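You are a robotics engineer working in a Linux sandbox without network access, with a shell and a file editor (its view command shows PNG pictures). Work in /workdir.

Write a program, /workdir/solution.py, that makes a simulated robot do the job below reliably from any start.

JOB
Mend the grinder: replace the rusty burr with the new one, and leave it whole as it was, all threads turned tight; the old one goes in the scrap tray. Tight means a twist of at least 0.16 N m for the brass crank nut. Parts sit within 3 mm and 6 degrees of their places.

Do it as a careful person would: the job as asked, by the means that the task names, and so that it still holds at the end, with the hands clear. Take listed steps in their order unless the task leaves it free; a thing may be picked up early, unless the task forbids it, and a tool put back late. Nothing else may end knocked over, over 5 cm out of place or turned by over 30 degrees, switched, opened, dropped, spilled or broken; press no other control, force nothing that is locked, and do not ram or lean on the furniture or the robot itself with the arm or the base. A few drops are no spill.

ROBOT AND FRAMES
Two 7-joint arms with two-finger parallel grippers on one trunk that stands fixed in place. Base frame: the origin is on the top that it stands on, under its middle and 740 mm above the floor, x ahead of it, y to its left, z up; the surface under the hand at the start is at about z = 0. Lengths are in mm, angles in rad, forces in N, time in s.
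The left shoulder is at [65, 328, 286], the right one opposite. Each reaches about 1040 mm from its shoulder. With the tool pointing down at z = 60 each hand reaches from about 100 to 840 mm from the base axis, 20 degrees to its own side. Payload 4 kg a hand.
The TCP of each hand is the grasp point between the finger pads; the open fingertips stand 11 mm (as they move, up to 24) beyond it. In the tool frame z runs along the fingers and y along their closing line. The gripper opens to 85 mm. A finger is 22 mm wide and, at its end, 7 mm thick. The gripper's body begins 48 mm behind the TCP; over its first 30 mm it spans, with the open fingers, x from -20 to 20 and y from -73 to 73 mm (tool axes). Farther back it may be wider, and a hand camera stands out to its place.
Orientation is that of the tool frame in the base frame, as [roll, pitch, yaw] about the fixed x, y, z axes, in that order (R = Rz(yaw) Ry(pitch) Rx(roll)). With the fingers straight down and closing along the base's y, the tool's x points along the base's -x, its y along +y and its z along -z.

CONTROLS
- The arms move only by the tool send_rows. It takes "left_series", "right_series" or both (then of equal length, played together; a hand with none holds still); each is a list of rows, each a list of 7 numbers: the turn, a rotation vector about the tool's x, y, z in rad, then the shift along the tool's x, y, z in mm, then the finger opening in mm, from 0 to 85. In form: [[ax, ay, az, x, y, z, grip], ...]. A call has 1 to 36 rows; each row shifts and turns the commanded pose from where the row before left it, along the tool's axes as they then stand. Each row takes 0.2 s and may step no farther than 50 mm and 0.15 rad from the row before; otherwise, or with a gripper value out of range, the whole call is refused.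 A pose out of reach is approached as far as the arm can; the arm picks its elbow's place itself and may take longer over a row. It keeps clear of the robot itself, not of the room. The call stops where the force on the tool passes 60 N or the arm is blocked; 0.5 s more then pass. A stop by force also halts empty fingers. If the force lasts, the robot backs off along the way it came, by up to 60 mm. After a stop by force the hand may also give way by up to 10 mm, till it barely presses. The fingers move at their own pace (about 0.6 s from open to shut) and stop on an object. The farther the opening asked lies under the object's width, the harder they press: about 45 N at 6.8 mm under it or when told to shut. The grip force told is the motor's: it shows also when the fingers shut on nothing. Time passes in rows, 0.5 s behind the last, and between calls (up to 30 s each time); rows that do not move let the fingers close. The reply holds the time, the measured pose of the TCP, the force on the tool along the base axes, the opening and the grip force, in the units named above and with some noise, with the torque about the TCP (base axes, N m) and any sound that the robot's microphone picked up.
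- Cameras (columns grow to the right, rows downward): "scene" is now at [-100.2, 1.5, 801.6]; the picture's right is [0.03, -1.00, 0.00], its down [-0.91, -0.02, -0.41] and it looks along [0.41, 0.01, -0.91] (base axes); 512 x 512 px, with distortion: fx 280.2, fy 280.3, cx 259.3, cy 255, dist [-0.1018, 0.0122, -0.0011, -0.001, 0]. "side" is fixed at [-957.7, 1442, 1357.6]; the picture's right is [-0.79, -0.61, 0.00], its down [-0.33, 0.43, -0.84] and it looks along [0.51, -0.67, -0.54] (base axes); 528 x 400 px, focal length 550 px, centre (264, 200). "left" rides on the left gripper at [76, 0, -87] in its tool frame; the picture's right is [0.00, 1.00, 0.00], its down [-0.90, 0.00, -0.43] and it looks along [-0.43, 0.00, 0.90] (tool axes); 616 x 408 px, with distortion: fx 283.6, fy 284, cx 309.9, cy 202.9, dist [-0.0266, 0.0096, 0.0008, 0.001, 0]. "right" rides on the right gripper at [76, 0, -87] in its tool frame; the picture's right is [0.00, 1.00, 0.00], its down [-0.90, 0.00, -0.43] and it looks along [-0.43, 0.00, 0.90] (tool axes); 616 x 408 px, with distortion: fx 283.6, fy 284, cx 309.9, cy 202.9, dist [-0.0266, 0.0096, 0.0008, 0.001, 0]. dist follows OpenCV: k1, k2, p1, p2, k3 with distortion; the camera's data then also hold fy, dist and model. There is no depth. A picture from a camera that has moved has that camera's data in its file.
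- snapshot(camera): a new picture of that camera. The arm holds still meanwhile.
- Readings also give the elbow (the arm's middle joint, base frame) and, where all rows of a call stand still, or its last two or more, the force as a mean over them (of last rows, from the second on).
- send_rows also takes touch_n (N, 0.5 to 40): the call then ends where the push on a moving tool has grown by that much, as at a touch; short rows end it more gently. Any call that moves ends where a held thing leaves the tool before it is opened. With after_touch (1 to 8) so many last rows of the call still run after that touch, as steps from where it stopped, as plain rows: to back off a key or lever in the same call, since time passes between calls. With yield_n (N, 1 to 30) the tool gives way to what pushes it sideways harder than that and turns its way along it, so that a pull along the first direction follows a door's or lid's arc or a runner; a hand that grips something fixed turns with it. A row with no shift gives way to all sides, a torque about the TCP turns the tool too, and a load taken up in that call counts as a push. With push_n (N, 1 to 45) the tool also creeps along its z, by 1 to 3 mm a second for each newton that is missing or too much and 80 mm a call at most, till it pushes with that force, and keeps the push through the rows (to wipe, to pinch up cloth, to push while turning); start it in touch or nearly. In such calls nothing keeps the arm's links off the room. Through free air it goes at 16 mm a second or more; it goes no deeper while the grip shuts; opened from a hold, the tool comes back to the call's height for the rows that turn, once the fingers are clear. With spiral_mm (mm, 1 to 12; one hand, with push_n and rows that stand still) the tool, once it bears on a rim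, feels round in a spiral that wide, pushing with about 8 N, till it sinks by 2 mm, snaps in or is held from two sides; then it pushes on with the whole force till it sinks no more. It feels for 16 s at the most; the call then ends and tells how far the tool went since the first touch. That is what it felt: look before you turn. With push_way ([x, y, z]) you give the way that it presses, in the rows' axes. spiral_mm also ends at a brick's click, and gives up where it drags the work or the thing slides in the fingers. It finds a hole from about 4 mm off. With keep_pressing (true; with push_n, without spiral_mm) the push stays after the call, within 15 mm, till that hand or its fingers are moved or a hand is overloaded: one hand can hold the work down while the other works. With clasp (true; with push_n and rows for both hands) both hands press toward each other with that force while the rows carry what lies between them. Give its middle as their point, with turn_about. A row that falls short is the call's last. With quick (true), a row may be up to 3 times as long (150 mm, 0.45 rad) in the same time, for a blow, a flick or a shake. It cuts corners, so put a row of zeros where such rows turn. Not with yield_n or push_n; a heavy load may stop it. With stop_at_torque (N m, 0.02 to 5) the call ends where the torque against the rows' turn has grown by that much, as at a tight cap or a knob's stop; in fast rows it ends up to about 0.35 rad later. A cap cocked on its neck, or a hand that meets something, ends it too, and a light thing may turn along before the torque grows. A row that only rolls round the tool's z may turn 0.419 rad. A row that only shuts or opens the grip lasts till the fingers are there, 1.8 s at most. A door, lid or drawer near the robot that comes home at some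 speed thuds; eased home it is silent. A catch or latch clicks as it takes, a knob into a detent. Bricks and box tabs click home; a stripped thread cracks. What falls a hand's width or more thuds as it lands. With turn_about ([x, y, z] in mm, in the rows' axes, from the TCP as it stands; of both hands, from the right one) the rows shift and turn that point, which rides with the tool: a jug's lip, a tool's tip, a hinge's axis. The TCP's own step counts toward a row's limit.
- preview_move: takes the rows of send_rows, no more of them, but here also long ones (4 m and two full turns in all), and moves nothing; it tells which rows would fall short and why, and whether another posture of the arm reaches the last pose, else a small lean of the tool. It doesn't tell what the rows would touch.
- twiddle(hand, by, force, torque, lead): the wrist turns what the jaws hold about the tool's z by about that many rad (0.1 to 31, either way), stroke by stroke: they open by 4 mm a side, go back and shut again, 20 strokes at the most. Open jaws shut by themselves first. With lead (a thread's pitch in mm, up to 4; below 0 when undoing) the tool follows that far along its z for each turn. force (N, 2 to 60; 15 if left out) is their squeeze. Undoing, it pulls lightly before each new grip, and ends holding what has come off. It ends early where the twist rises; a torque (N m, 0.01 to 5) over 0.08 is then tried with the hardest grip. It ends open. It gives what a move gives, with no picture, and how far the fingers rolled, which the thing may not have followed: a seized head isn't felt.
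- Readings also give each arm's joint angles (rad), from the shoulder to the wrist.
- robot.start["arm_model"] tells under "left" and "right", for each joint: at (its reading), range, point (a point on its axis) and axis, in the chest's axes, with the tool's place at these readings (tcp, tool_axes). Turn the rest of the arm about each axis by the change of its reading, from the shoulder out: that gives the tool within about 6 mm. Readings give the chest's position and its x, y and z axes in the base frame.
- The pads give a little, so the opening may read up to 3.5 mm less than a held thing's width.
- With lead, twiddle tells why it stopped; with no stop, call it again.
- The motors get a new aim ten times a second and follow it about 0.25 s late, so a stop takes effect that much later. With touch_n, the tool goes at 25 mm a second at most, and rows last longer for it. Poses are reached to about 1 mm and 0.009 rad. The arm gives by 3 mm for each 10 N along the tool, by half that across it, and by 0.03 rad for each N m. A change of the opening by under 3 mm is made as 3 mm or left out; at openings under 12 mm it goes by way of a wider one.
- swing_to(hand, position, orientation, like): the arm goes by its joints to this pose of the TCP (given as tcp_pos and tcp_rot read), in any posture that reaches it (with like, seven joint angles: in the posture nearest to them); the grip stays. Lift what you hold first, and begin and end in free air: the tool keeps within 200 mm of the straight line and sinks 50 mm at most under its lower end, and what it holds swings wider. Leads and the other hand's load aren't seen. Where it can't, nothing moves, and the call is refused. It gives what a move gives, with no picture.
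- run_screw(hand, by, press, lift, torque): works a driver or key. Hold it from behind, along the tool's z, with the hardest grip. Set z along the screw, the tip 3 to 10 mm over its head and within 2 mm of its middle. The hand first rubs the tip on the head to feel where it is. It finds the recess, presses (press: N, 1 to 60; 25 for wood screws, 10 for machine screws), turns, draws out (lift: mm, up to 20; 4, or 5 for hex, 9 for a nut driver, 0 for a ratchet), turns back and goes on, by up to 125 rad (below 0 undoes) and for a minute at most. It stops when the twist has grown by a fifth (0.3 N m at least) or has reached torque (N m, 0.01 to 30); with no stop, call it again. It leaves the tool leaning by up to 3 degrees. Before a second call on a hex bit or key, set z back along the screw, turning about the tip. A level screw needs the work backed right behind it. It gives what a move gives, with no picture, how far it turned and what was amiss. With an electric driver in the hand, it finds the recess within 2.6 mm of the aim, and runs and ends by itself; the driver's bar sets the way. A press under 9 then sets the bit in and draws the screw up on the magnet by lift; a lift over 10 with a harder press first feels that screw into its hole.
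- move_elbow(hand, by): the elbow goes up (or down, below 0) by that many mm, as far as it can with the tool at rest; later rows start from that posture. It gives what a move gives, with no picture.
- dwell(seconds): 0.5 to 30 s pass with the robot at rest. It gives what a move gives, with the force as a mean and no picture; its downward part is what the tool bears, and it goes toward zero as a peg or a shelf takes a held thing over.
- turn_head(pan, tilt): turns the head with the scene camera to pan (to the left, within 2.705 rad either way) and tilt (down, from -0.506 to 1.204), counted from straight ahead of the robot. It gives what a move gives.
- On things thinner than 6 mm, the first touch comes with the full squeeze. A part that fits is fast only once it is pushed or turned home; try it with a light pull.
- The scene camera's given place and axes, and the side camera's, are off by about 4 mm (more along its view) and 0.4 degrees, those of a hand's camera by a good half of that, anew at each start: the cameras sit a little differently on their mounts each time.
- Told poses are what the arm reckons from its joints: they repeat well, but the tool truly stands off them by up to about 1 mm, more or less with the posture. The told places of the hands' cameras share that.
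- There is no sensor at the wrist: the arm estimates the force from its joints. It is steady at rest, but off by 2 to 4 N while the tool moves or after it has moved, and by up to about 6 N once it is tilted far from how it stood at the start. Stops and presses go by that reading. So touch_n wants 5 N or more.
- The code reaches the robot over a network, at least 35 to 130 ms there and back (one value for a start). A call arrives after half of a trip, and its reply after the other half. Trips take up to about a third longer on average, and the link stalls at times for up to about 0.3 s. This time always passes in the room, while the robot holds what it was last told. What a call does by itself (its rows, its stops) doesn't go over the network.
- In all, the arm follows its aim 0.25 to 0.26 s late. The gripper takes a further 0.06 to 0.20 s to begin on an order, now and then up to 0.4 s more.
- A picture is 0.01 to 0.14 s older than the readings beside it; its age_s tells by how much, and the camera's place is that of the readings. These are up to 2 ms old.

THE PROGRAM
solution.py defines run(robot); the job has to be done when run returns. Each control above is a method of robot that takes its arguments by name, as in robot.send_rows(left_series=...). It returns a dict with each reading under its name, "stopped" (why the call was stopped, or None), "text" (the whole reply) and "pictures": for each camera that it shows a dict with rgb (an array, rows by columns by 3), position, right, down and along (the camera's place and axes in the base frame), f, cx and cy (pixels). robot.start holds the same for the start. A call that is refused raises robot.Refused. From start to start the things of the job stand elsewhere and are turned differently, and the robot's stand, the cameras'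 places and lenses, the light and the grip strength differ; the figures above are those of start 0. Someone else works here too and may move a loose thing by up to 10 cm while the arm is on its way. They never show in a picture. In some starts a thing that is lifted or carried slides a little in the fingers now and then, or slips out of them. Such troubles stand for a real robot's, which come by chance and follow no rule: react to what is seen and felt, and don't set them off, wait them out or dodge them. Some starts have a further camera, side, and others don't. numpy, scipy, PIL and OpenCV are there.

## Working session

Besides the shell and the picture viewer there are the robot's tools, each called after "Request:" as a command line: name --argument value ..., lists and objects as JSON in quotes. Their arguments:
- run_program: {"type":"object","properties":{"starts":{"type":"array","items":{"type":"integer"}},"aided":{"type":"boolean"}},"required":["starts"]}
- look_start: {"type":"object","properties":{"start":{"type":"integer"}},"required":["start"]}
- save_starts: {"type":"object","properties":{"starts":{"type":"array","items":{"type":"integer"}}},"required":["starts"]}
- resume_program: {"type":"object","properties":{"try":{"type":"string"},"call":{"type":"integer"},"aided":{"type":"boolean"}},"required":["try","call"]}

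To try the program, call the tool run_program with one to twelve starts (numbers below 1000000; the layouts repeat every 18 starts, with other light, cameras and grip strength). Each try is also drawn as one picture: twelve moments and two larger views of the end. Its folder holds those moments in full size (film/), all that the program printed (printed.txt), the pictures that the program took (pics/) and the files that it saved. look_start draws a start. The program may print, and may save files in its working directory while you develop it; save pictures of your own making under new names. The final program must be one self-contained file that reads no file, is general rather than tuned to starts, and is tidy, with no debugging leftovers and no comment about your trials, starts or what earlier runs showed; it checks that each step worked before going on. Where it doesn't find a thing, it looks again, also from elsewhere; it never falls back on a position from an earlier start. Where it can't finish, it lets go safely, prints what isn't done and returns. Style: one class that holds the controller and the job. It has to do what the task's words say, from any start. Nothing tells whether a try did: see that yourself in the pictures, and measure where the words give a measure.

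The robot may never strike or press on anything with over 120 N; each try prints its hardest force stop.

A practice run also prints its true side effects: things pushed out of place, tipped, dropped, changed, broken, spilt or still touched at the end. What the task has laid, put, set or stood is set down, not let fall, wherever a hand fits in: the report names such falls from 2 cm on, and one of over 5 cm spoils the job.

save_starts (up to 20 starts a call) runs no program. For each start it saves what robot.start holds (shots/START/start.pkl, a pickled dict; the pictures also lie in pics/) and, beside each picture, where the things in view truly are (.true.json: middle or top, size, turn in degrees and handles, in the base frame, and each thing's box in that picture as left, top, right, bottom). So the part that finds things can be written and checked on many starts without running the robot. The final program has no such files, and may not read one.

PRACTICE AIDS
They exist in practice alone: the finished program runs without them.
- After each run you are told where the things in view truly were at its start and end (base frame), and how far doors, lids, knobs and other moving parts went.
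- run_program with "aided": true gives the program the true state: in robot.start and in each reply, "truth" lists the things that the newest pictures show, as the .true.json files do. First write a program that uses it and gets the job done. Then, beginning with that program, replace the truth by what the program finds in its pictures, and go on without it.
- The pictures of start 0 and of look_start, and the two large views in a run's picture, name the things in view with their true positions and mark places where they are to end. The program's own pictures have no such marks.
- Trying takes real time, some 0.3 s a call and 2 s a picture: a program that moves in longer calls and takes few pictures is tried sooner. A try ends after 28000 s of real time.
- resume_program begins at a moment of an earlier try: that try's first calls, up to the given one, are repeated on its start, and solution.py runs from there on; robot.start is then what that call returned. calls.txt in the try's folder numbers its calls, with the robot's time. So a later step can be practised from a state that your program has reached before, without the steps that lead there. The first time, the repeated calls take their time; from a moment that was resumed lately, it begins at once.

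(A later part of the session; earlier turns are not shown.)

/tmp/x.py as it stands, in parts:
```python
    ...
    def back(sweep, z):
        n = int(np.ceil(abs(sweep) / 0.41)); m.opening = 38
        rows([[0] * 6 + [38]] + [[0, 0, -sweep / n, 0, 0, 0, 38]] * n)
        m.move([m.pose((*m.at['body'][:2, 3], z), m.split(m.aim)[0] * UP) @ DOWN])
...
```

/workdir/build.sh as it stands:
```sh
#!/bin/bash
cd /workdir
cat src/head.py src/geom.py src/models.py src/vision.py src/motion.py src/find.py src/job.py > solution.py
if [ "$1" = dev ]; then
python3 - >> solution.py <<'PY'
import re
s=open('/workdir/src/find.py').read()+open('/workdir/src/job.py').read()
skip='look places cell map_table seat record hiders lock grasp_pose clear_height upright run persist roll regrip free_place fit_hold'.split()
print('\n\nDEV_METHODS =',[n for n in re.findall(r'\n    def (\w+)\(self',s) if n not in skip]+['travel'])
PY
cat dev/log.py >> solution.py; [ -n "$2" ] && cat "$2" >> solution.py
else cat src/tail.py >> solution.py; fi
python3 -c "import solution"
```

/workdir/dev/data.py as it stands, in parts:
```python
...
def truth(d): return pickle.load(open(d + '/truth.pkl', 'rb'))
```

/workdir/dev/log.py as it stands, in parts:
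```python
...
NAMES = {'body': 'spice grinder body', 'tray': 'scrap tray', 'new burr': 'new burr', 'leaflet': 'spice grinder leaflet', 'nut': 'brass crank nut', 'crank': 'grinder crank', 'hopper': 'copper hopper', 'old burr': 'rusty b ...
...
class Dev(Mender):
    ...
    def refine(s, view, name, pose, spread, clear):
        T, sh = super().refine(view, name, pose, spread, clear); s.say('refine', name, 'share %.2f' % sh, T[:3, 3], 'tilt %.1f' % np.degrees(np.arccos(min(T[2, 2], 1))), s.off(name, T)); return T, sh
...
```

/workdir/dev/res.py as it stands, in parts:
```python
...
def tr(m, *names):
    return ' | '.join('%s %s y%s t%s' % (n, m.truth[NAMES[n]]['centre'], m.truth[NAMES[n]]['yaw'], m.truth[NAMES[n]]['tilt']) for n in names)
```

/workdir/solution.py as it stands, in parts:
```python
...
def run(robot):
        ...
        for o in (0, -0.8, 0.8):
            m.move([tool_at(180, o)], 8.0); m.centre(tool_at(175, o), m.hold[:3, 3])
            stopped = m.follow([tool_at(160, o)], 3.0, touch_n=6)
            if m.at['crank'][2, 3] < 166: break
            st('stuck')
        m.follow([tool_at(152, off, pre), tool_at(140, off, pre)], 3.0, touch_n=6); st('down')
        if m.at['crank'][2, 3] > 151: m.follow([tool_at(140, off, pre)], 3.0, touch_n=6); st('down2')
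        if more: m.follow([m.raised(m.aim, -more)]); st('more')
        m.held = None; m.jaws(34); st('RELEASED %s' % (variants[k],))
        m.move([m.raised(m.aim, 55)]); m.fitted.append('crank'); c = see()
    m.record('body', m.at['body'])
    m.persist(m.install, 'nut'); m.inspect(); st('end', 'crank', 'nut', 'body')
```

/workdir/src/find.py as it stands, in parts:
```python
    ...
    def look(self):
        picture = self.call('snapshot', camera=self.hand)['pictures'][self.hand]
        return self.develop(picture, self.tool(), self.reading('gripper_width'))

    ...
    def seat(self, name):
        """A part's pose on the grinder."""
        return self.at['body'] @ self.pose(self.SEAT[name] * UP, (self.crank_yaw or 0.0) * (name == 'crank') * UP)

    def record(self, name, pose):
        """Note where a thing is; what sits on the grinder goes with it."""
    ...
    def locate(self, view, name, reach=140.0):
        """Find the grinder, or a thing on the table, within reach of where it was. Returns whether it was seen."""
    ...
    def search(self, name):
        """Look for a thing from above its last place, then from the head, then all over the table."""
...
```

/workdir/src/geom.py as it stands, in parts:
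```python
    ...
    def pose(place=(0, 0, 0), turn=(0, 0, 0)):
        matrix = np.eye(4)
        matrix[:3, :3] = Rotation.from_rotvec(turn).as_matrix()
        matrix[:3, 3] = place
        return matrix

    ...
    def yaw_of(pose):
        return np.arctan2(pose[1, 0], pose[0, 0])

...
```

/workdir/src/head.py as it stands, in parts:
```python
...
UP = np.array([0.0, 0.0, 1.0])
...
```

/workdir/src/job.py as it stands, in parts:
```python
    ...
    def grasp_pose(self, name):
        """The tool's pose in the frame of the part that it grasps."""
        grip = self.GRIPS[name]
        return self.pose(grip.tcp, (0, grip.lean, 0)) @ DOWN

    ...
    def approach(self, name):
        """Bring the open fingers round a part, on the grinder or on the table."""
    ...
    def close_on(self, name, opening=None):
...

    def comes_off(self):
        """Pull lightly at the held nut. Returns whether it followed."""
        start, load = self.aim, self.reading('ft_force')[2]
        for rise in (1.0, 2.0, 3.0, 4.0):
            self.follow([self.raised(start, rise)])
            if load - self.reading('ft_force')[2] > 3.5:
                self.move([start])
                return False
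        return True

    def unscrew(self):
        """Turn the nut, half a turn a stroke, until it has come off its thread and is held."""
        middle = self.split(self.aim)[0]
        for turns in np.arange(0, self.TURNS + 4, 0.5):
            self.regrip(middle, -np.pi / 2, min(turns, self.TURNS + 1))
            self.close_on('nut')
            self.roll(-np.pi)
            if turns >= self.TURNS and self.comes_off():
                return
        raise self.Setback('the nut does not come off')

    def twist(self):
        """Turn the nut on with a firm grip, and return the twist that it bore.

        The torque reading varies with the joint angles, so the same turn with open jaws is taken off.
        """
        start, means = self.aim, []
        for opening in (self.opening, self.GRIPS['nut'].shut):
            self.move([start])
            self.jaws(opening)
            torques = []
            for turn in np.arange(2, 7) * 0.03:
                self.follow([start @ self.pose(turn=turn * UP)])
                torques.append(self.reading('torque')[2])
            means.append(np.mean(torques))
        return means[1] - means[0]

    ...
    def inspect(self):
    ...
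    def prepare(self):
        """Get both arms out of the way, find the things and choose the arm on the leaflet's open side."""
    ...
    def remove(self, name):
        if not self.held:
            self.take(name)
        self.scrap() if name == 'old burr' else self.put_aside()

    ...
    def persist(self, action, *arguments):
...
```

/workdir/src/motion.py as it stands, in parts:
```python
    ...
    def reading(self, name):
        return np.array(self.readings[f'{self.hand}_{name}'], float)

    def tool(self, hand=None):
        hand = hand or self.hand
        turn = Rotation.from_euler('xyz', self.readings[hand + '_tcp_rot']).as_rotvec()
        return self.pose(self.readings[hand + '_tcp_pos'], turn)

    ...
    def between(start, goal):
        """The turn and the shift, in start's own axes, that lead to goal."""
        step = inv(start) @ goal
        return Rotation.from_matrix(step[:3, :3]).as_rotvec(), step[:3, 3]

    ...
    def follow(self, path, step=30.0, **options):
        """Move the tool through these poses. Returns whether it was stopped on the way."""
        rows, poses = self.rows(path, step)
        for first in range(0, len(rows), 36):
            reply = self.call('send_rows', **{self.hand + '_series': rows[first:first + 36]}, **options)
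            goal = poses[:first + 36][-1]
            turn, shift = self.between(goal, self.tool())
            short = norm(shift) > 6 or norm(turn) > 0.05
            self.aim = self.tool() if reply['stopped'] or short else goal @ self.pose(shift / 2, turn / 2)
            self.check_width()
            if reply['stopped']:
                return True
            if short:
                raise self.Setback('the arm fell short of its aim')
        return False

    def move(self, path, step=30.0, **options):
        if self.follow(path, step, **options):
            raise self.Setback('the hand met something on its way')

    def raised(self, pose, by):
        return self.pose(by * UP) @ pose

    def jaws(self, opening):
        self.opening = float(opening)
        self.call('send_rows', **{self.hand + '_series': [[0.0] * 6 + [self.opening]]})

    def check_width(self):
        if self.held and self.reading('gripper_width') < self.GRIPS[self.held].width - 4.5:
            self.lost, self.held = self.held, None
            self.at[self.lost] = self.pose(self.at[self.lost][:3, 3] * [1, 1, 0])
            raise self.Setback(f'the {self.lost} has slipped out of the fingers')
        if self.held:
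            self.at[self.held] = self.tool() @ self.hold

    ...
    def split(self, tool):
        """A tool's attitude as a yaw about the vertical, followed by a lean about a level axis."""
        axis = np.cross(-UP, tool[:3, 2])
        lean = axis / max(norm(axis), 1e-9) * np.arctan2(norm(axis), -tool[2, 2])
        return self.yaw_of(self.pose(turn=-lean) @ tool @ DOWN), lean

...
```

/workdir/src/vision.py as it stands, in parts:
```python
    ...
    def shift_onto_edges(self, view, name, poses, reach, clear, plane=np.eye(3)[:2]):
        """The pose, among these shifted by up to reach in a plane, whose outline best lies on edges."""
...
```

```bash
cd /workdir && tail -n 14 runs/025_start3/log.txt | cut -c1-200; tail -n 8 runs/025_start14/log.txt | cut -c1-200; cat runs/025_start7/exp.txt | cut -c1-200; for s in 0 2 10 14; do cat runs/025_start$s/exp.txt | cut -c1-170; done
```

```text
  49.5  #28 send_ro 1 [ 421.2 -108.8  184.2] w 29.2 F [ -0.6  -0.3 -19.1] q [ 0.4  0.4 -0.2  1.8  0.1  1.  -0.1] ez 671 est-true [0.2 0.1 0.3] tilt 0 
  50.3  !! MOVED spice grinder body [421.0, -109.0, 86.0] -> [422.0, -110.0, 88.0] -13.0 0
  50.3  !! MOVED copper hopper [421.0, -109.0, 105.0] -> [422.0, -110.0, 107.0] -13.0 0
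  50.3  !! MOVED rusty burr [421.0, -109.0, 86.0] -> [422.0, -110.0, 88.0] -13.0 0
  50.3  #29 send_ro 1 [ 421.7 -109.4  185.7] w 29.2 F [ -2.2  -2.1 -20.1] q [ 0.4  0.4 -0.2  1.8  0.1  1.  -0.1] ez 671 est-true [-0.4 -0.6  0.8] tilt 0 
  51.1  !! MOVED spice grinder body [422.0, -110.0, 88.0] -> [422.0, -108.0, 87.0] -13.0 0
  51.1  !! MOVED copper hopper [422.0, -110.0, 107.0] -> [422.0, -108.0, 106.0] -13.0 0
  51.1  !! MOVED rusty burr [422.0, -110.0, 88.0] -> [422.0, -108.0, 87.0] -13.0 0
  51.1  #30 send_ro 1 [ 422.4 -108.1  185.1] w 29.2 F [ -0.3  -0.5 -20. ] q [ 0.4  0.4 -0.2  1.8  0.1  1.  -0.1] ez 671 est-true [-0.7 -0.3  0.2] tilt 0 
  52.0  #31 send_ro 1 [ 421.4 -108.5  184.1] w 29.2 F [ -0.8  -1.  -17.4] q [ 0.4  0.4 -0.2  1.8  0.1  1.  -0.1] ez 670 est-true [-0.7  0.3  0.2] tilt 0 
  52.0  > unscrew
  54.6   #32 send_ro 1 [ 420.5 -108.7  182.4] w 37.8 F [ 0.3 -0.7  1.7] q [ 0.4  0.4 -0.2  1.8  0.1  1.  -0.1] ez 671  
  56.8   #33 send_ro 5 [ 422.1 -108.5  190.9] w 37.8 F [-0.8 -0.6 -0.2] q [ 1.2  0.6  1.1  1.8 -0.5  1.1 -1.1] ez 642  
  56.8   !! RAISED Setback the arm fell short of its aim
  55.5  !! MOVED copper hopper [248.0, 66.0, 107.0] -> [248.0, 67.0, 105.0] -65.0 0
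  55.5  !! MOVED grinder crank [264.0, 32.0, 164.0] -> [263.0, 32.0, 162.0] -65.0 4
  55.5  !! MOVED rusty burr [248.0, 66.0, 88.0] -> [248.0, 67.0, 86.0] -65.0 0
  55.5  #35 send_ro 1 [247.7  65.4 184.3] w 29.6 F [  1.8  -0.9 -18.8] q [ 0.6  0.2 -0.5  2.1  0.1  0.9 -0.1] ez 695 est-true [ 0.8 -1.6 -0.1] tilt 0 
  55.5  > unscrew
  57.4   #36 send_ro 1 [248.7  65.2 184. ] w 38.5 F [-0.5  0.3 -1.2] q [ 0.6  0.2 -0.5  2.1  0.1  0.9 -0.1] ez 695  
  59.4   #37 send_ro 5 [247.6  64.7 189.7] w 38.5 F [ 0.5  1.1 -0.3] q [-0.   0.8 -1.6  2.   0.8  1.3  0.7] ez 589  
  59.4   !! RAISED Setback the arm fell short of its aim
pull 0 [450.5 -67.1 183.8] w 30.1 F [-0.5  0.   2.9] nut [449, -68, 166] y1 t0 | body [449, -68, 86] y1 t0
pull 1 [450.5 -67.2 183.8] w 30.1 F [0.1 1.3 1.9] nut [449, -68, 166] y1 t0 | body [449, -68, 86] y1 t0
pull 2 [450.5 -67.1 183.8] w 30.1 F [0.4 1.6 0. ] nut [449, -68, 166] y1 t0 | body [449, -68, 86] y1 t0
pull 3 [450.6 -67.1 183.8] w 30.1 F [ 1.3  2.3 -3.5] nut [449, -68, 166] y1 t0 | body [449, -68, 86] y1 t0
pull 4 [450.4 -68.1 184.3] w 30.1 F [ 3.7  3.9 -7.7] nut [449, -68, 166] y1 t0 | body [449, -68, 86] y1 t0
pull 5 [450.4 -68.4 184.4] w 30.1 F [  3.7   3.8 -11.3] nut [449, -69, 166] y1 t0 | body [449, -68, 86] y1 t0
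pull 3 [450.5 -68.4 184.4] w 30.1 F [  3.5   3.5 -11.4] nut [449, -69, 166] y1 t0 | body [449, -68, 86] y1 t0
pull 0 [450.3 -67.3 183.9] w 30.1 F [ 4.6  4.  -8.7] nut [449, -68, 166] y1 t0 | body [449, -68, 86] y1 t0
off [449.3 -67.6 196.4] w 29.2 F [-6.9  4.9 -0.7] nut [450, -70, 178] y43 t1 | body [450, -69, 87] y1 t0
up [452.9 -72.3 223.4] w 29.2 F [-0.5 -2.5  0.2] nut [454, -75, 205] y42 t0 | body [449, -68, 86] y1 t0
   seen 11 [-0.   0.1 -0. ] [0.1 2.6 0.1] 0.89 crank [487, -67, 162] y2 t4 | body [449, -68, 86] y1 t0
down [475.9 -67.5 168.1] w 12.8 F [-2.6 -1.5  2.9] crank [487, -67, 164] y1 t2
more [475.9 -67.5 168.1] w 12.8 F [-2.8 -1.9  4.6] crank [487, -67, 164] y1 t2
RELEASED (2.0, 0, 1.5) [475.9 -67.6 167.9] w 34.0 F [ 0.  -1.4  2.3] crank [488, -67, 160] y2 t8
   seen 13 [-0.5 -0.   0. ] [0.1 6.2 0.1] 0.89 crank [488, -67, 160] y2 t8 | body [449, -68, 86] y1 t0
down [476.4 -67.8 166.8] w 12.8 F [-0.5 -1.6  2.6] crank [487, -67, 163] y1 t2
more [476.6 -67.8 166.8] w 12.8 F [-2.2 -2.3  4.9] crank [487, -67, 163] y1 t2
RELEASED (1.0, 0, 1.5) [476.6 -67.8 166.8] w 34.0 F [ 0.6 -1.5  2.7] crank [488, -67, 160] y1 t8
   seen 15 [-0.4 -0.  -0. ] [ 0.2  6.3 -0. ] 0.87 crank [488, -67, 160] y1 t8 | body [449, -68, 86] y1 t0
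down [477.1 -68.  166.9] w 12.8 F [-2.3 -0.6  2.5] crank [487, -67, 163] y1 t2
RELEASED (1.0, 0, 0) [478.3 -67.9 166.8] w 34.0 F [-0.7 -0.1  2.7] crank [488, -67, 161] y1 t6
   seen 17 [-0.3  0.  -0. ] [ 0.1  4.2 -0.2] 0.86 crank [488, -67, 161] y1 t6 | body [449, -68, 86] y1 t0
down [476.5 -67.9 167.1] w 12.8 F [-2.1 -1.1  2. ] crank [487, -67, 164] y1 t2
RELEASED (2.0, 0, 0) [478.6 -68.9 167. ] w 34.0 F [ 0.6 -0.7  1.3] crank [487, -68, 161] y1 t5
   seen 19 [-0.2  0.1 -0. ] [ 0.1  3.8 -0.5] 0.86 crank [487, -68, 161] y1 t5 | body [449, -68, 86] y1 t0
down [476.8 -68.  169.1] w 12.8 F [-3.9 -1.7 -0.6] crank [487, -67, 165] y1 t4
RELEASED (1.5, 0.03, 0) [478.3 -67.9 169.3] w 34.0 F [-0.4 -1.3  0.8] crank [488, -67, 161] y1 t8
   seen 21 [-0.4 -0.  -0. ] [ 0.1  6.  -0. ] 0.88 crank [488, -67, 161] y1 t8 | body [449, -68, 86] y1 t0
down [478.4 -67.7 167. ] w 12.8 F [-0.1 -0.7  1.8] crank [487, -67, 162] y2 t4
RELEASED (0.7, 0.03, 0) [478.4 -67.7 167. ] w 34.0 F [-0.4 -1.   1.4] crank [487, -67, 162] y2 t4
   seen 23 [ 0.  0. -0.] [0.1 2.5 0.1] 0.88 crank [487, -67, 162] y2 t4 | body [449, -68, 86] y1 t0
end [450.4 -68.3 235.3] w 50.4 F [-0.3 -1.8  0.3] crank [487, -67, 162] y1 t4 | nut [449, -68, 166] y-49 t0 | body [449, -68, 86] y1 t0
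pull 0 [183.9  82.8 182.8] w 29.5 F [-1.8 -0.5  0.5] nut [184, 84, 166] y-66 t0 | body [184, 84, 86] y-66 t0
pull 1 [183.9  82.8 182.8] w 29.5 F [-3.8 -1.   0.5] nut [184, 84, 166] y-66 t0 | body [184, 84, 86] y-66 t0
pull 2 [183.9  82.8 182.8] w 29.5 F [-3.2 -2.4 -5. ] nut [184, 84, 166] y-66 t0 | body [184, 84, 86] y-66 t0
pull 3 [183.9  82.9 182.9] w 29.5 F [-2.5 -5.3 -9.5] nut [184, 84, 166] y-66 t0 | body [184, 84, 86] y-66 t0
pull 4 [184.1  83.9 183.6] w 29.5 F [ -2.   -4.6 -12.8] nut [184, 85, 166] y-67 t0 | body [183, 85, 86] y-67 t0
pull 5 [185.6  84.4 184.5] w 29.5 F [ -0.3   1.2 -20.5] nut [185, 86, 167] y-67 t1 | body [185, 87, 87] y-67 t1
pull 3 [184.5  82.6 185.4] w 29.5 F [  0.6   1.5 -22.1] nut [184, 84, 168] y-67 t0 | body [184, 84, 88] y-67 t0
pull 0 [184.8  82.5 183.7] w 29.5 F [ -1.5   0.7 -18.9] nut [185, 84, 166] y-67 t0 | body [184, 84, 86] y-67 t0
pull 0 [ 560.7 -195.   183.3] w 29.2 F [-0.3 -1.  -0.6] nut [561, -195, 166] y0 t0 | body [561, -195, 86] y0 t0
pull 1 [ 560.7 -195.   183.3] w 29.2 F [ 0.8 -0.3 -3.5] nut [561, -195, 166] y0 t0 | body [561, -195, 86] y0 t0
pull 2 [ 560.7 -195.   183.3] w 29.2 F [ 0.5 -2.5 -6.3] nut [561, -195, 166] y0 t0 | body [561, -195, 86] y0 t0
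pull 3 [ 560.7 -194.9  183.3] w 29.2 F [ -1.3  -2.8 -10. ] nut [561, -195, 166] y0 t0 | body [561, -195, 86] y0 t0
pull 4 [ 560.8 -194.8  183.4] w 29.2 F [ -0.5  -2.4 -16.8] nut [561, -195, 166] y0 t0 | body [561, -195, 86] y0 t0
pull 5 [ 561.  -194.3  183.5] w 29.2 F [ -0.6  -0.9 -20.6] nut [561, -194, 166] y0 t0 | body [561, -194, 86] y0 t0
pull 3 [ 561.  -194.2  183.5] w 29.2 F [ -0.5  -0.5 -20.3] nut [562, -194, 166] y0 t0 | body [561, -194, 86] y0 t0
pull 0 [ 560.5 -194.4  183.4] w 29.2 F [ -1.9   0.  -17.9] nut [561, -194, 166] y0 t0 | body [561, -194, 86] y0 t0
pull 0 [ 693.1 -185.6  182.2] w 29.7 F [-0.2  3.5  0.2] nut [694, -185, 166] y-12 t0 | body [694, -185, 86] y-12 t0
pull 1 [ 693.1 -185.6  182.3] w 29.7 F [ 0.5  4.1 -0.3] nut [694, -185, 166] y-12 t0 | body [694, -185, 86] y-12 t0
pull 2 [ 693.1 -185.6  182.3] w 29.7 F [-0.4  3.7 -1.2] nut [694, -185, 166] y-12 t0 | body [694, -185, 86] y-12 t0
pull 3 [ 693.2 -185.6  182.3] w 29.7 F [ 0.5  4.1 -3.6] nut [694, -185, 166] y-12 t0 | body [694, -185, 86] y-12 t0
pull 4 [ 693.1 -185.6  182.3] w 29.7 F [ 2.1  5.9 -7.3] nut [694, -185, 166] y-11 t0 | body [694, -185, 86] y-12 t0
pull 5 [ 693.  -186.   182.6] w 29.7 F [  3.3   5.3 -10.7] nut [694, -186, 166] y-11 t0 | body [694, -186, 86] y-12 t0
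pull 3 [ 693.  -186.   182.6] w 29.7 F [  3.2   5.4 -10.9] nut [694, -186, 166] y-11 t0 | body [694, -186, 86] y-12 t0
pull 0 [ 692.9 -185.6  182.4] w 29.7 F [-0.9  5.2 -7.9] nut [694, -185, 166] y-11 t0 | body [694, -185, 86] y-11 t0
pull 0 [245.7  64.7 183.6] w 29.6 F [-2.5 -1.3 -0.5] nut [245, 66, 166] y-65 t0 | body [245, 66, 86] y-65 t0
pull 1 [245.7  64.7 183.6] w 29.6 F [-2.4 -1.  -0.7] nut [245, 66, 166] y-65 t0 | body [245, 66, 86] y-65 t0
pull 2 [245.8  64.6 183.6] w 29.6 F [-4.1 -3.6 -3.6] nut [245, 66, 166] y-65 t0 | body [245, 66, 86] y-65 t0
pull 3 [246.   64.7 183.7] w 29.6 F [-3.  -4.5 -8.2] nut [245, 66, 166] y-65 t0 | body [245, 66, 86] y-65 t0
pull 4 [246.5  65.  183.9] w 29.6 F [ -2.1  -4.6 -12.4] nut [246, 66, 166] y-65 t0 | body [246, 66, 86] y-65 t0
pull 5 [247.7  67.6 184.1] w 29.6 F [ -0.3   0.  -21.1] nut [247, 69, 166] y-65 t0 | body [247, 69, 86] y-65 t0
pull 3 [248.5  65.  185.4] w 29.6 F [  0.3   0.8 -21.7] nut [248, 66, 168] y-65 t0 | body [248, 66, 88] y-65 t0
pull 0 [247.7  65.4 184.3] w 29.6 F [  1.8  -0.9 -18.8] nut [247, 67, 166] y-65 t0 | body [248, 67, 86] y-65 t0
```

```bash
cd /workdir && python3 - <<'E'
p='src/motion.py'; s=open(p).read()
s=s.replace('''        """Move the tool through these poses. Returns whether it was stopped on the way."""
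        rows, poses = self.rows(path, step)
''','''        """Move the tool through these poses. Returns whether it was stopped on the way.

        Half of what the tool then lacks is made up in the next move, unless the grinder holds it back.
        """
        rows, poses = self.rows(path, step)
        share = 0.0 if self.held in self.fitted else 0.5
''')
s=s.replace("goal @ self.pose(shift / 2, turn / 2)","goal @ self.pose(shift * share, turn * share)")
s=s.replace("short = norm(shift) > 6 or","short = norm(shift) > (6 if share else 9) or")
open(p,'w').write(s)
p='src/job.py'; s=open(p).read()
a=s.index("    def comes_off(self"); b=s.index("    def unscrew(self")
s=s[:a]+'''    def comes_off(self):
        """Pull at the held nut, by less than the grinder weighs. Returns whether it followed."""
        start, height = self.aim, self.tool()[2, 3]
        self.move([self.raised(start, 5)], 2.0)
        if self.tool()[2, 3] > height + 2.2:
            return True
        self.move([start])
        return False

'''+s[b:]
s=s.replace("""        for opening in (self.opening, self.GRIPS['nut'].shut):
            self.move([start])
            self.jaws(opening)
            torques = []""","""        for gripping in (False, True):
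            if gripping:
                self.move([start])
                self.close_on('nut')
            torques = []""")
open(p,'w').write(s)
E
cat > /tmp/x2.py <<'E'


def tr(m, *names):
    return ' | '.join('%s %s y%s t%s' % (n, m.truth[NAMES[n]]['centre'], m.truth[NAMES[n]]['yaw'], m.truth[NAMES[n]]['tilt']) for n in names).replace('.0', '')


def run(robot):
    try: go(robot)
    except Exception as e: print('EXC', repr(e), traceback.extract_tb(e.__traceback__)[1].lineno)


def go(robot):
    m = Dev(robot)
    out = open('exp.txt', 'w', buffering=1)
    def st(tag, *n): print(tag, m.reading('tcp_pos'), 'w', m.reading('gripper_width'), 'F', m.reading('ft_force'), tr(m, *(n or ['crank'])), file=out)
    def see():
        view = m.look(); m.locate(view, 'body'); clear = view.clear
        sag = [m.seat('crank') @ m.pose(turn=yaw * UP) @ m.pose(turn=(0, t, 0)) for yaw in np.arange(-3, 4) * 0.03 for t in (0.02, 0.07, 0.12)]
        c = m.shift_onto_edges(view, 'crank', sag, 0.7, clear)
        c, sh = m.refine(view, 'crank', c, [0.5, 0.5, 0.3, 0.01, 0.05, 0.05], clear)
        print('   seen', m.n, (inv(m.seat('crank')) @ c)[:3, 3], np.degrees(m.between(m.seat('crank'), c)[0]), round(sh, 2), tr(m, 'crank', 'body'), file=out)
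        return c
    m.prepare(); m.persist(m.calibrate)
    m.persist(m.remove, 'nut')
    m.approach('crank'); m.move([m.raised(m.aim, 55)]); c = see()
    variants = [(2.0, 0.045, 1), (2.0, 0.06, 1), (1.2, 0.045, 1), (2.0, 0.03, 2), (1.2, 0.06, 0), (3.0, 0.05, 1), (2.0, 0.045, 2.5), (0.5, 0.045, 1)]
    rng = np.random.default_rng(int(abs(m.at['body'][0, 3])))
    for k in rng.permutation(len(variants)):
        off, pre, more = variants[k]
        g = c @ m.raised(m.grasp_pose('crank'), -1.5)
        m.move([m.raised(g, 20)]); m.follow([g], 3.0, touch_n=7); m.at['crank'] = c; m.close_on('crank')
        m.fitted.remove('crank')
        yaw = m.yaw_of(m.seat('crank'))
        def tool_at(h, o=0.0, t=0.0): return m.pose(m.at['body'][:3, 3] + h * UP, yaw * UP) @ m.pose((o, 0, 0), (0, t, 0)) @ inv(m.hold)
        m.move([tool_at(147), tool_at(156)], 3.0)
        m.follow([tool_at(140)], 3.0, touch_n=6); st('down')
        m.fitted.append('crank')
        start = m.aim @ m.hold
        m.move([start @ m.pose((off, 0, 0)) @ inv(m.hold)], 1.0); st('push')
        m.move([start @ m.pose((off, 0, 12.7 - more), (0, pre, 0)) @ m.pose((0, 0, -12.7)) @ inv(m.hold)], 1.0); st('tilt')
        m.held = None; m.jaws(34); st('RELEASED %s' % (variants[k],))
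        m.move([m.raised(m.aim, 55)]); c = see()
    m.record('body', m.at['body'])
    m.persist(m.install, 'nut'); m.inspect(); st('end', 'crank', 'nut', 'body')
E
./build.sh dev /tmp/x2.py && echo ok
```

```text
ok
```

Request:
run_program --starts '[0,2,3,9,10,12,15]' --aided true

```text
start 0: the program ran to its end; ended at 491 s after 304 calls; force stops 0; side effects: none; picture: runs/026_start0/film.png
truly, at the start (base frame, mm): spice grinder body middle [184.0, 84.0, 86.0], turned -66.0 degrees; new burr middle [249.0, 229.0, 11.0], turned -115.0 degrees; copper hopper middle [184.0, 84.0, 105.0], turned -66.0 degrees; grinder crank middle [199.0, 49.0, 162.0], turned -66.0 degrees; brass crank nut middle [184.0, 84.0, 166.0], turned -66.0 degrees; rusty burr middle [184.0, 84.0, 86.0], turned -66.0 degrees; scrap tray top [251.0, -134.0, 4.0], turned -89.0 degrees; spice grinder leaflet middle [588.0, -113.0, 133.0], turned -78.0 degrees; scrap tray middle [251.0, -134.0, 11.0], turned -89.0 degrees
truly, at the end (base frame, mm): spice grinder body middle [184.0, 84.0, 86.0], turned -66.0 degrees; new burr middle [249.0, 229.0, 11.0], turned -115.0 degrees; copper hopper middle [184.0, 84.0, 105.0], turned -66.0 degrees; grinder crank middle [199.0, 49.0, 161.0], turned -67.0 degrees; brass crank nut middle [184.0, 84.0, 166.0], turned 27.0 degrees; rusty burr middle [184.0, 84.0, 86.0], turned -66.0 degrees; scrap tray top [251.0, -134.0, 4.0], turned -89.0 degrees; scrap tray middle [251.0, -134.0, 11.0], turned -89.0 degrees
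crank off by -0.4 tilt 4.9 0.83

start 2: the program ran to its end; ended at 467 s after 303 calls; force stops 0; side effects: none; picture: runs/026_start2/film.png
truly, at the start (base frame, mm): spice grinder body middle [561.0, -195.0, 86.0], turned 0.0 degrees; new burr middle [605.0, 6.0, 11.0], turned 63.0 degrees; copper hopper middle [561.0, -195.0, 105.0], turned 0.0 degrees; grinder crank middle [600.0, -195.0, 162.0], turned 0.0 degrees; brass crank nut middle [561.0, -195.0, 166.0], turned 0.0 degrees; rusty burr middle [561.0, -195.0, 86.0], turned 0.0 degrees; scrap tray top [750.0, -151.0, 4.0], turned -27.0 degrees
truly, at the end (base frame, mm): spice grinder body middle [561.0, -195.0, 86.0], turned 0.0 degrees; new burr middle [605.0, 6.0, 11.0], turned 63.0 degrees; copper hopper middle [561.0, -195.0, 105.0], turned 0.0 degrees; grinder crank middle [600.0, -197.0, 161.0], turned -3.0 degrees; brass crank nut middle [561.0, -195.0, 166.0], turned 95.0 degrees; rusty burr middle [561.0, -195.0, 86.0], turned 0.0 degrees; scrap tray top [750.0, -151.0, 4.0], turned -27.0 degrees; scrap tray middle [750.0, -151.0, 11.0], turned -27.0 degrees
crank off by -3.7 tilt 5.5 0.71

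start 3: the program ran to its end; ended at 479 s after 305 calls; force stops 0; side effects: none; picture: runs/026_start3/film.png
truly, at the start (base frame, mm): spice grinder body middle [422.0, -109.0, 86.0], turned -13.0 degrees; new burr middle [212.0, -30.0, 11.0], turned 146.0 degrees; copper hopper middle [422.0, -109.0, 105.0], turned -13.0 degrees; grinder crank middle [459.0, -117.0, 162.0], turned -13.0 degrees; brass crank nut middle [422.0, -109.0, 166.0], turned -13.0 degrees; rusty burr middle [422.0, -109.0, 86.0], turned -13.0 degrees; scrap tray top [604.0, -63.0, 4.0], turned 24.0 degrees; scrap tray middle [604.0, -63.0, 11.0], turned 24.0 degrees
truly, at the end (base frame, mm): spice grinder body middle [422.0, -109.0, 86.0], turned -13.0 degrees; new burr middle [212.0, -30.0, 11.0], turned 146.0 degrees; copper hopper middle [422.0, -109.0, 105.0], turned -13.0 degrees; grinder crank middle [459.0, -117.0, 162.0], turned -13.0 degrees; brass crank nut middle [422.0, -109.0, 166.0], turned 74.0 degrees; rusty burr middle [422.0, -109.0, 86.0], turned -13.0 degrees; scrap tray top [604.0, -63.0, 4.0], turned 24.0 degrees; scrap tray middle [604.0, -63.0, 11.0], turned 24.0 degrees
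crank off by -0.5 tilt 4.5 0.83

start 9: the program ran to its end; ended at 515 s after 308 calls; force stops 0; side effects: none; picture: runs/026_start9/film.png
truly, at the start (base frame, mm): spice grinder body middle [581.0, -185.0, 86.0], turned 45.0 degrees; new burr middle [406.0, 41.0, 11.0], turned 175.0 degrees; copper hopper middle [581.0, -185.0, 105.0], turned 45.0 degrees; grinder crank middle [608.0, -158.0, 162.0], turned 45.0 degrees; brass crank nut middle [581.0, -185.0, 166.0], turned 45.0 degrees; scrap tray top [729.0, 1.0, 4.0], turned 4.0 degrees
truly, at the end (base frame, mm): spice grinder body middle [581.0, -185.0, 86.0], turned 45.0 degrees; new burr middle [406.0, 41.0, 11.0], turned 175.0 degrees; copper hopper middle [581.0, -185.0, 105.0], turned 45.0 degrees; grinder crank middle [609.0, -159.0, 161.0], turned 42.0 degrees; brass crank nut middle [581.0, -185.0, 166.0], turned 126.0 degrees; rusty burr middle [581.0, -185.0, 86.0], turned 45.0 degrees; scrap tray top [729.0, 1.0, 4.0], turned 4.0 degrees; scrap tray middle [729.0, 1.0, 11.0], turned 4.0 degrees
crank off by -3.3 tilt 5.4 0.83

start 10: the program ran to its end; ended at 477 s after 306 calls; force stops 0; side effects: none; picture: runs/026_start10/film.png
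truly, at the start (base frame, mm): spice grinder body middle [694.0, -185.0, 86.0], turned -12.0 degrees; new burr middle [532.0, -42.0, 11.0], turned -3.0 degrees; copper hopper middle [694.0, -185.0, 105.0], turned -12.0 degrees; grinder crank middle [731.0, -193.0, 162.0], turned -12.0 degrees; brass crank nut middle [694.0, -185.0, 166.0], turned -12.0 degrees; scrap tray top [915.0, -80.0, 4.0], turned -22.0 degrees
truly, at the end (base frame, mm): spice grinder body middle [694.0, -185.0, 86.0], turned -12.0 degrees; new burr middle [532.0, -42.0, 11.0], turned -3.0 degrees; copper hopper middle [694.0, -185.0, 105.0], turned -12.0 degrees; grinder crank middle [731.0, -196.0, 161.0], turned -15.0 degrees; brass crank nut middle [694.0, -185.0, 166.0], turned 83.0 degrees; rusty burr middle [694.0, -185.0, 86.0], turned -12.0 degrees; scrap tray top [915.0, -80.0, 4.0], turned -22.0 degrees; scrap tray middle [915.0, -80.0, 11.0], turned -22.0 degrees; spice grinder leaflet middle [966.0, 141.0, 133.0], turned -7.0 degrees
crank off by -3.9 tilt 5.5 0.84

start 12: the program ran to its end; ended at 630 s after 440 calls; force stops 0; side effects: none; picture: runs/026_start12/film.png
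truly, at the start (base frame, mm): spice grinder body middle [562.0, -32.0, 86.0], turned 58.0 degrees; new burr middle [413.0, 87.0, 11.0], turned 80.0 degrees; copper hopper middle [562.0, -32.0, 105.0], turned 58.0 degrees; grinder crank middle [582.0, 0.0, 162.0], turned 58.0 degrees; brass crank nut middle [562.0, -32.0, 166.0], turned 58.0 degrees; rusty burr middle [562.0, -32.0, 86.0], turned 58.0 degrees; scrap tray top [803.0, -92.0, 4.0], turned 35.0 degrees
truly, at the end (base frame, mm): spice grinder body middle [562.0, -32.0, 86.0], turned 58.0 degrees; new burr middle [413.0, 87.0, 11.0], turned 80.0 degrees; copper hopper middle [562.0, -32.0, 105.0], turned 58.0 degrees; grinder crank middle [583.0, 0.0, 161.0], turned 56.0 degrees; brass crank nut middle [562.0, -32.0, 166.0], turned 124.0 degrees; rusty burr middle [562.0, -32.0, 86.0], turned 58.0 degrees; scrap tray top [803.0, -92.0, 4.0], turned 35.0 degrees; scrap tray middle [803.0, -92.0, 11.0], turned 35.0 degrees; spice grinder leaflet middle [830.0, 241.0, 133.0], turned 6.0 degrees
Trying again: the nut has slipped out of the fingers.
crank off by -1.4 tilt 5.1 0.82

start 15: the program ran to its end; ended at 559 s after 363 calls; force stops 0; side effects: none; picture: runs/026_start15/film.png
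truly, at the start (base frame, mm): spice grinder body middle [617.0, 143.0, 86.0], turned 172.0 degrees; new burr middle [730.0, -99.0, 11.0], turned -74.0 degrees; copper hopper middle [617.0, 143.0, 105.0], turned 172.0 degrees; grinder crank middle [579.0, 148.0, 162.0], turned 172.0 degrees; brass crank nut middle [617.0, 143.0, 166.0], turned 172.0 degrees; rusty burr middle [617.0, 143.0, 86.0], turned 172.0 degrees; scrap tray top [433.0, 102.0, 4.0], turned 145.0 degrees; spice grinder leaflet middle [428.0, -198.0, 133.0], turned -163.0 degrees; scrap tray middle [433.0, 102.0, 11.0], turned 145.0 degrees
truly, at the end (base frame, mm): spice grinder body middle [617.0, 143.0, 86.0], turned 172.0 degrees; new burr middle [730.0, -99.0, 11.0], turned -74.0 degrees; copper hopper middle [617.0, 142.0, 105.0], turned 172.0 degrees; grinder crank middle [579.0, 149.0, 161.0], turned 170.0 degrees; brass crank nut middle [617.0, 143.0, 166.0], turned -96.0 degrees; rusty burr middle [617.0, 143.0, 86.0], turned 172.0 degrees; scrap tray top [433.0, 102.0, 4.0], turned 145.0 degrees; scrap tray middle [433.0, 102.0, 11.0], turned 145.0 degrees; spice grinder leaflet middle [428.0, -198.0, 133.0], turned -163.0 degrees
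Trying again: the fingers did not close on the nut.
Trying again: the nut has slipped out of the fingers.
crank off by -0.2 tilt 4.3 0.75
```

```bash
cd /workdir && python3 - <<'E'
import glob,re,collections
res=collections.defaultdict(list)
for f in sorted(glob.glob('runs/026_*/exp.txt')):
    L=open(f).read().split('\n')
    for i,l in enumerate(L):
        if l.startswith('RELEASED'):
            v=re.search(r'\(.*?\)',l).group(0)
            zt=lambda l:re.search(r'crank \[\S+ \S+ (\d+)\] \S+ t(\d+)',l).groups()
            seen=re.findall(r'\[([^\]]*)\]',L[i+1])[1].split()[1]
            res[v].append('%s/%s>%s(%s)'%(*zt(L[i-1]),zt(L[i+1])[1],seen))
    print(f,L[-2][-120:])
for v in sorted(res): print(v,*res[v])
E
head -n 21 runs/026_start2/exp.txt | cut -c1-150; grep -h -e '!!' runs/026_start12/log.txt runs/026_start15/log.txt | grep -v 'crank \[' | cut -c1-200; grep -h -A1 -e '> twist' -e '^.*= 0\.' runs/026_*/log.txt | grep '= '
```

```text
runs/026_start0/exp.txt 81.9 234.9] w 50.4 F [0.4 0.4 0.1] crank [199, 49, 161] y-67 t6 | nut [184, 84, 166] y27 t0 | body [184, 84, 86] y-66 t0
runs/026_start10/exp.txt 3] w 50.4 F [-0.5  0.8 -0.3] crank [731, -196, 161] y-15 t6 | nut [694, -185, 166] y83 t0 | body [694, -185, 86] y-12 t0
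runs/026_start12/exp.txt 32.8 234.5] w 49.9 F [1.3 0.1 0. ] crank [583, 0, 161] y56 t6 | nut [562, -32, 166] y124 t0 | body [562, -32, 86] y58 t0
runs/026_start15/exp.txt 5.3] w 50.4 F [ 0.5 -1.5 -0.5] crank [579, 149, 161] y170 t6 | nut [617, 143, 166] y-96 t0 | body [617, 143, 86] y172 t0
runs/026_start2/exp.txt 35.1] w 50.3 F [ 0.4 -1.7 -0.3] crank [600, -197, 161] y-3 t6 | nut [561, -195, 166] y95 t0 | body [561, -195, 86] y0 t0
runs/026_start3/exp.txt 7] w 50.3 F [-0.8 -0.3  0.6] crank [459, -117, 162] y-13 t4 | nut [422, -109, 166] y74 t0 | body [422, -109, 86] y-13 t0
runs/026_start9/exp.txt 235.2] w 49.7 F [0.5 0.3 0.1] crank [609, -159, 161] y42 t6 | nut [581, -185, 166] y126 t0 | body [581, -185, 86] y45 t0
(0.5, 0.045, 1) 162/4>4(2.6) 163/3>7(5.5) 162/5>6(3.9) 162/4>4(2.6) 162/4>6(4.2) 162/4>6(4.5) 162/5>6(3.5)
(1.2, 0.045, 1) 162/5>6(3.8) 162/4>6(4.3) 162/4>6(4.2) 162/4>5(3.4) 162/4>5(3.2) 162/4>4(2.5) 162/4>5(2.4)
(1.2, 0.06, 0) 162/6>8(5.2) 162/5>8(6.3) 162/6>7(4.8) 162/6>7(5.) 162/5>5(3.3) 161/7>9(6.4) 162/5>5(3.4)
(2.0, 0.03, 2) 162/4>5(3.3) 162/3>6(4.3) 163/4>8(5.6) 162/3>6(4.4) 162/4>4(2.2) 162/4>4(2.7) 162/4>6(3.6)
(2.0, 0.045, 1) 162/4>4(2.) 162/5>6(4.3) 162/5>6(4.1) 162/4>6(4.) 162/4>5(2.9) 162/5>6(4.1) 162/5>5(3.1)
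(2.0, 0.045, 2.5) 162/5>5(3.5) 162/3>4(2.6) 162/4>4(2.4) 162/4>4(2.4) 162/4>4(2.6) 162/4>6(3.9) 162/5>6(3.7)
(2.0, 0.06, 1) 162/5>6(3.7) 162/5>6(4.2) 162/5>5(3.4) 162/5>5(3.8) 162/5>5(2.9) 162/5>6(4.3) 162/5>5(3.1)
(3.0, 0.05, 1) 162/4>5(3.1) 162/5>6(4.7) 162/4>6(4.) 162/4>5(4.) 162/5>5(2.9) 162/4>4(2.5) 162/5>6(3.6)
   seen 11 [0.2 0.2 0. ] [-0.   2.2  0.5] 0.86 crank [600, -195, 162] y0 t4 | body [561, -195, 86] y0 t0
down [ 586.8 -194.8  168.1] w 12.9 F [-0.2 -2.1 -0.1] crank [599, -195, 163] y0 t2
push [ 587.3 -194.7  168.4] w 12.9 F [-5.1 -3.1  0.4] crank [599, -195, 163] y0 t2
tilt [ 587.8 -194.3  167.3] w 12.9 F [-3.4 -2.8  2.5] crank [600, -195, 162] y0 t4
RELEASED (2.0, 0.03, 2) [ 587.7 -194.3  167.4] w 33.9 F [-0.3 -2.3 -0.6] crank [600, -195, 162] y0 t4
   seen 12 [ 0.3  0.2 -0. ] [-0.2  2.2  0.1] 0.81 crank [600, -195, 162] y0 t4 | body [561, -195, 86] y0 t0
down [ 587.1 -194.8  167.7] w 13.3 F [-1.  -1.3 -1. ] crank [599, -195, 163] y0 t2
push [ 587.7 -194.6  168.2] w 12.9 F [-4.6 -1.9 -0.4] crank [599, -195, 164] y0 t2
tilt [ 588.3 -194.8  166.7] w 12.9 F [-4.2 -0.8  1.5] crank [600, -195, 162] y0 t5
RELEASED (2.0, 0.06, 1) [ 588.3 -194.9  166.7] w 33.9 F [-0.3 -0.6 -1.5] crank [600, -195, 162] y0 t5
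   seen 13 [ 0.2  0.1 -0. ] [-0.1  2.9  0.1] 0.83 crank [600, -195, 162] y0 t5 | body [561, -195, 86] y0 t0
down [ 587.  -194.5  167.7] w 13.3 F [ 0.  -2.1  0.1] crank [599, -195, 163] y0 t2
push [ 587.1 -194.5  167.6] w 12.9 F [-3.2 -2.6  0.4] crank [599, -195, 163] y0 t2
tilt [ 588.  -194.4  166.6] w 12.9 F [-5.2 -2.9  2.6] crank [600, -195, 162] y0 t4
RELEASED (2.0, 0.045, 2.5) [ 588.  -194.4  166.5] w 33.9 F [-0.9 -1.9 -0.7] crank [600, -195, 162] y0 t4
   seen 14 [ 0.3  0.2 -0. ] [-0.2  2.6 -0.1] 0.83 crank [600, -195, 162] y0 t4 | body [561, -195, 86] y0 t0
down [ 586.5 -194.8  167.9] w 12.9 F [ 0.6 -1.9  0.3] crank [599, -195, 163] y-1 t2
push [ 586.5 -194.7  168. ] w 12.9 F [-2.8 -2.7  0.8] crank [599, -195, 163] y-1 t2
tilt [ 587.8 -195.   167. ] w 12.9 F [-0.3 -1.8 -0.3] crank [600, -195, 162] y-1 t5
RELEASED (1.2, 0.06, 0) [ 587.8 -195.1  166.5] w 33.9 F [ 0.4 -1.9 -0.1] crank [600, -195, 162] y-1 t5
   seen 15 [0.1 0.1 0. ] [-0.2  3.3 -0.3] 0.81 crank [600, -195, 162] y-1 t5 | body [561, -195, 86] y0 t0
 328.8     !! SLID nut [-0.4 -0.3 17.6] -> [ -3.7  -0.4 189.4] true [509.0, -207.0, 8.0] 104.0 0
 328.8     !! RAISED Setback the nut has slipped out of the fingers
 319.7      !! MOVED brass crank nut [676.0, 307.0, 8.0] -> [674.0, 308.0, 8.0] -74.0 0
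 319.7      !! MOVED brass crank nut [674.0, 308.0, 8.0] -> [660.0, 316.0, 8.0] -74.0 0
 320.7     !! MOVED brass crank nut [660.0, 316.0, 8.0] -> [595.0, 355.0, 8.0] -75.0 0
 331.6     !! RAISED Setback the fingers did not close on the nut
 361.0    !! RAISED Setback the nut has slipped out of the fingers
 391.6     !! MOVED brass crank nut [598.0, 357.0, 8.0] -> [598.0, 355.0, 8.0] -75.0 0
 485.8     = 0.25799999999999995
 471.9     = 0.358
 493.6     = 0.15399999999999997
 514.8     = 0.08800000000000002
 537.6     = 0.057999999999999996
 559.8     = 0.1
 581.5     = 0.156
 603.9     = 0.088
 625.6     = 0.168
 553.6     = 0.36600000000000005
 461.8     = 0.448
 474.0     = 0.22799999999999998
 508.9     = 0.42400000000000004
```

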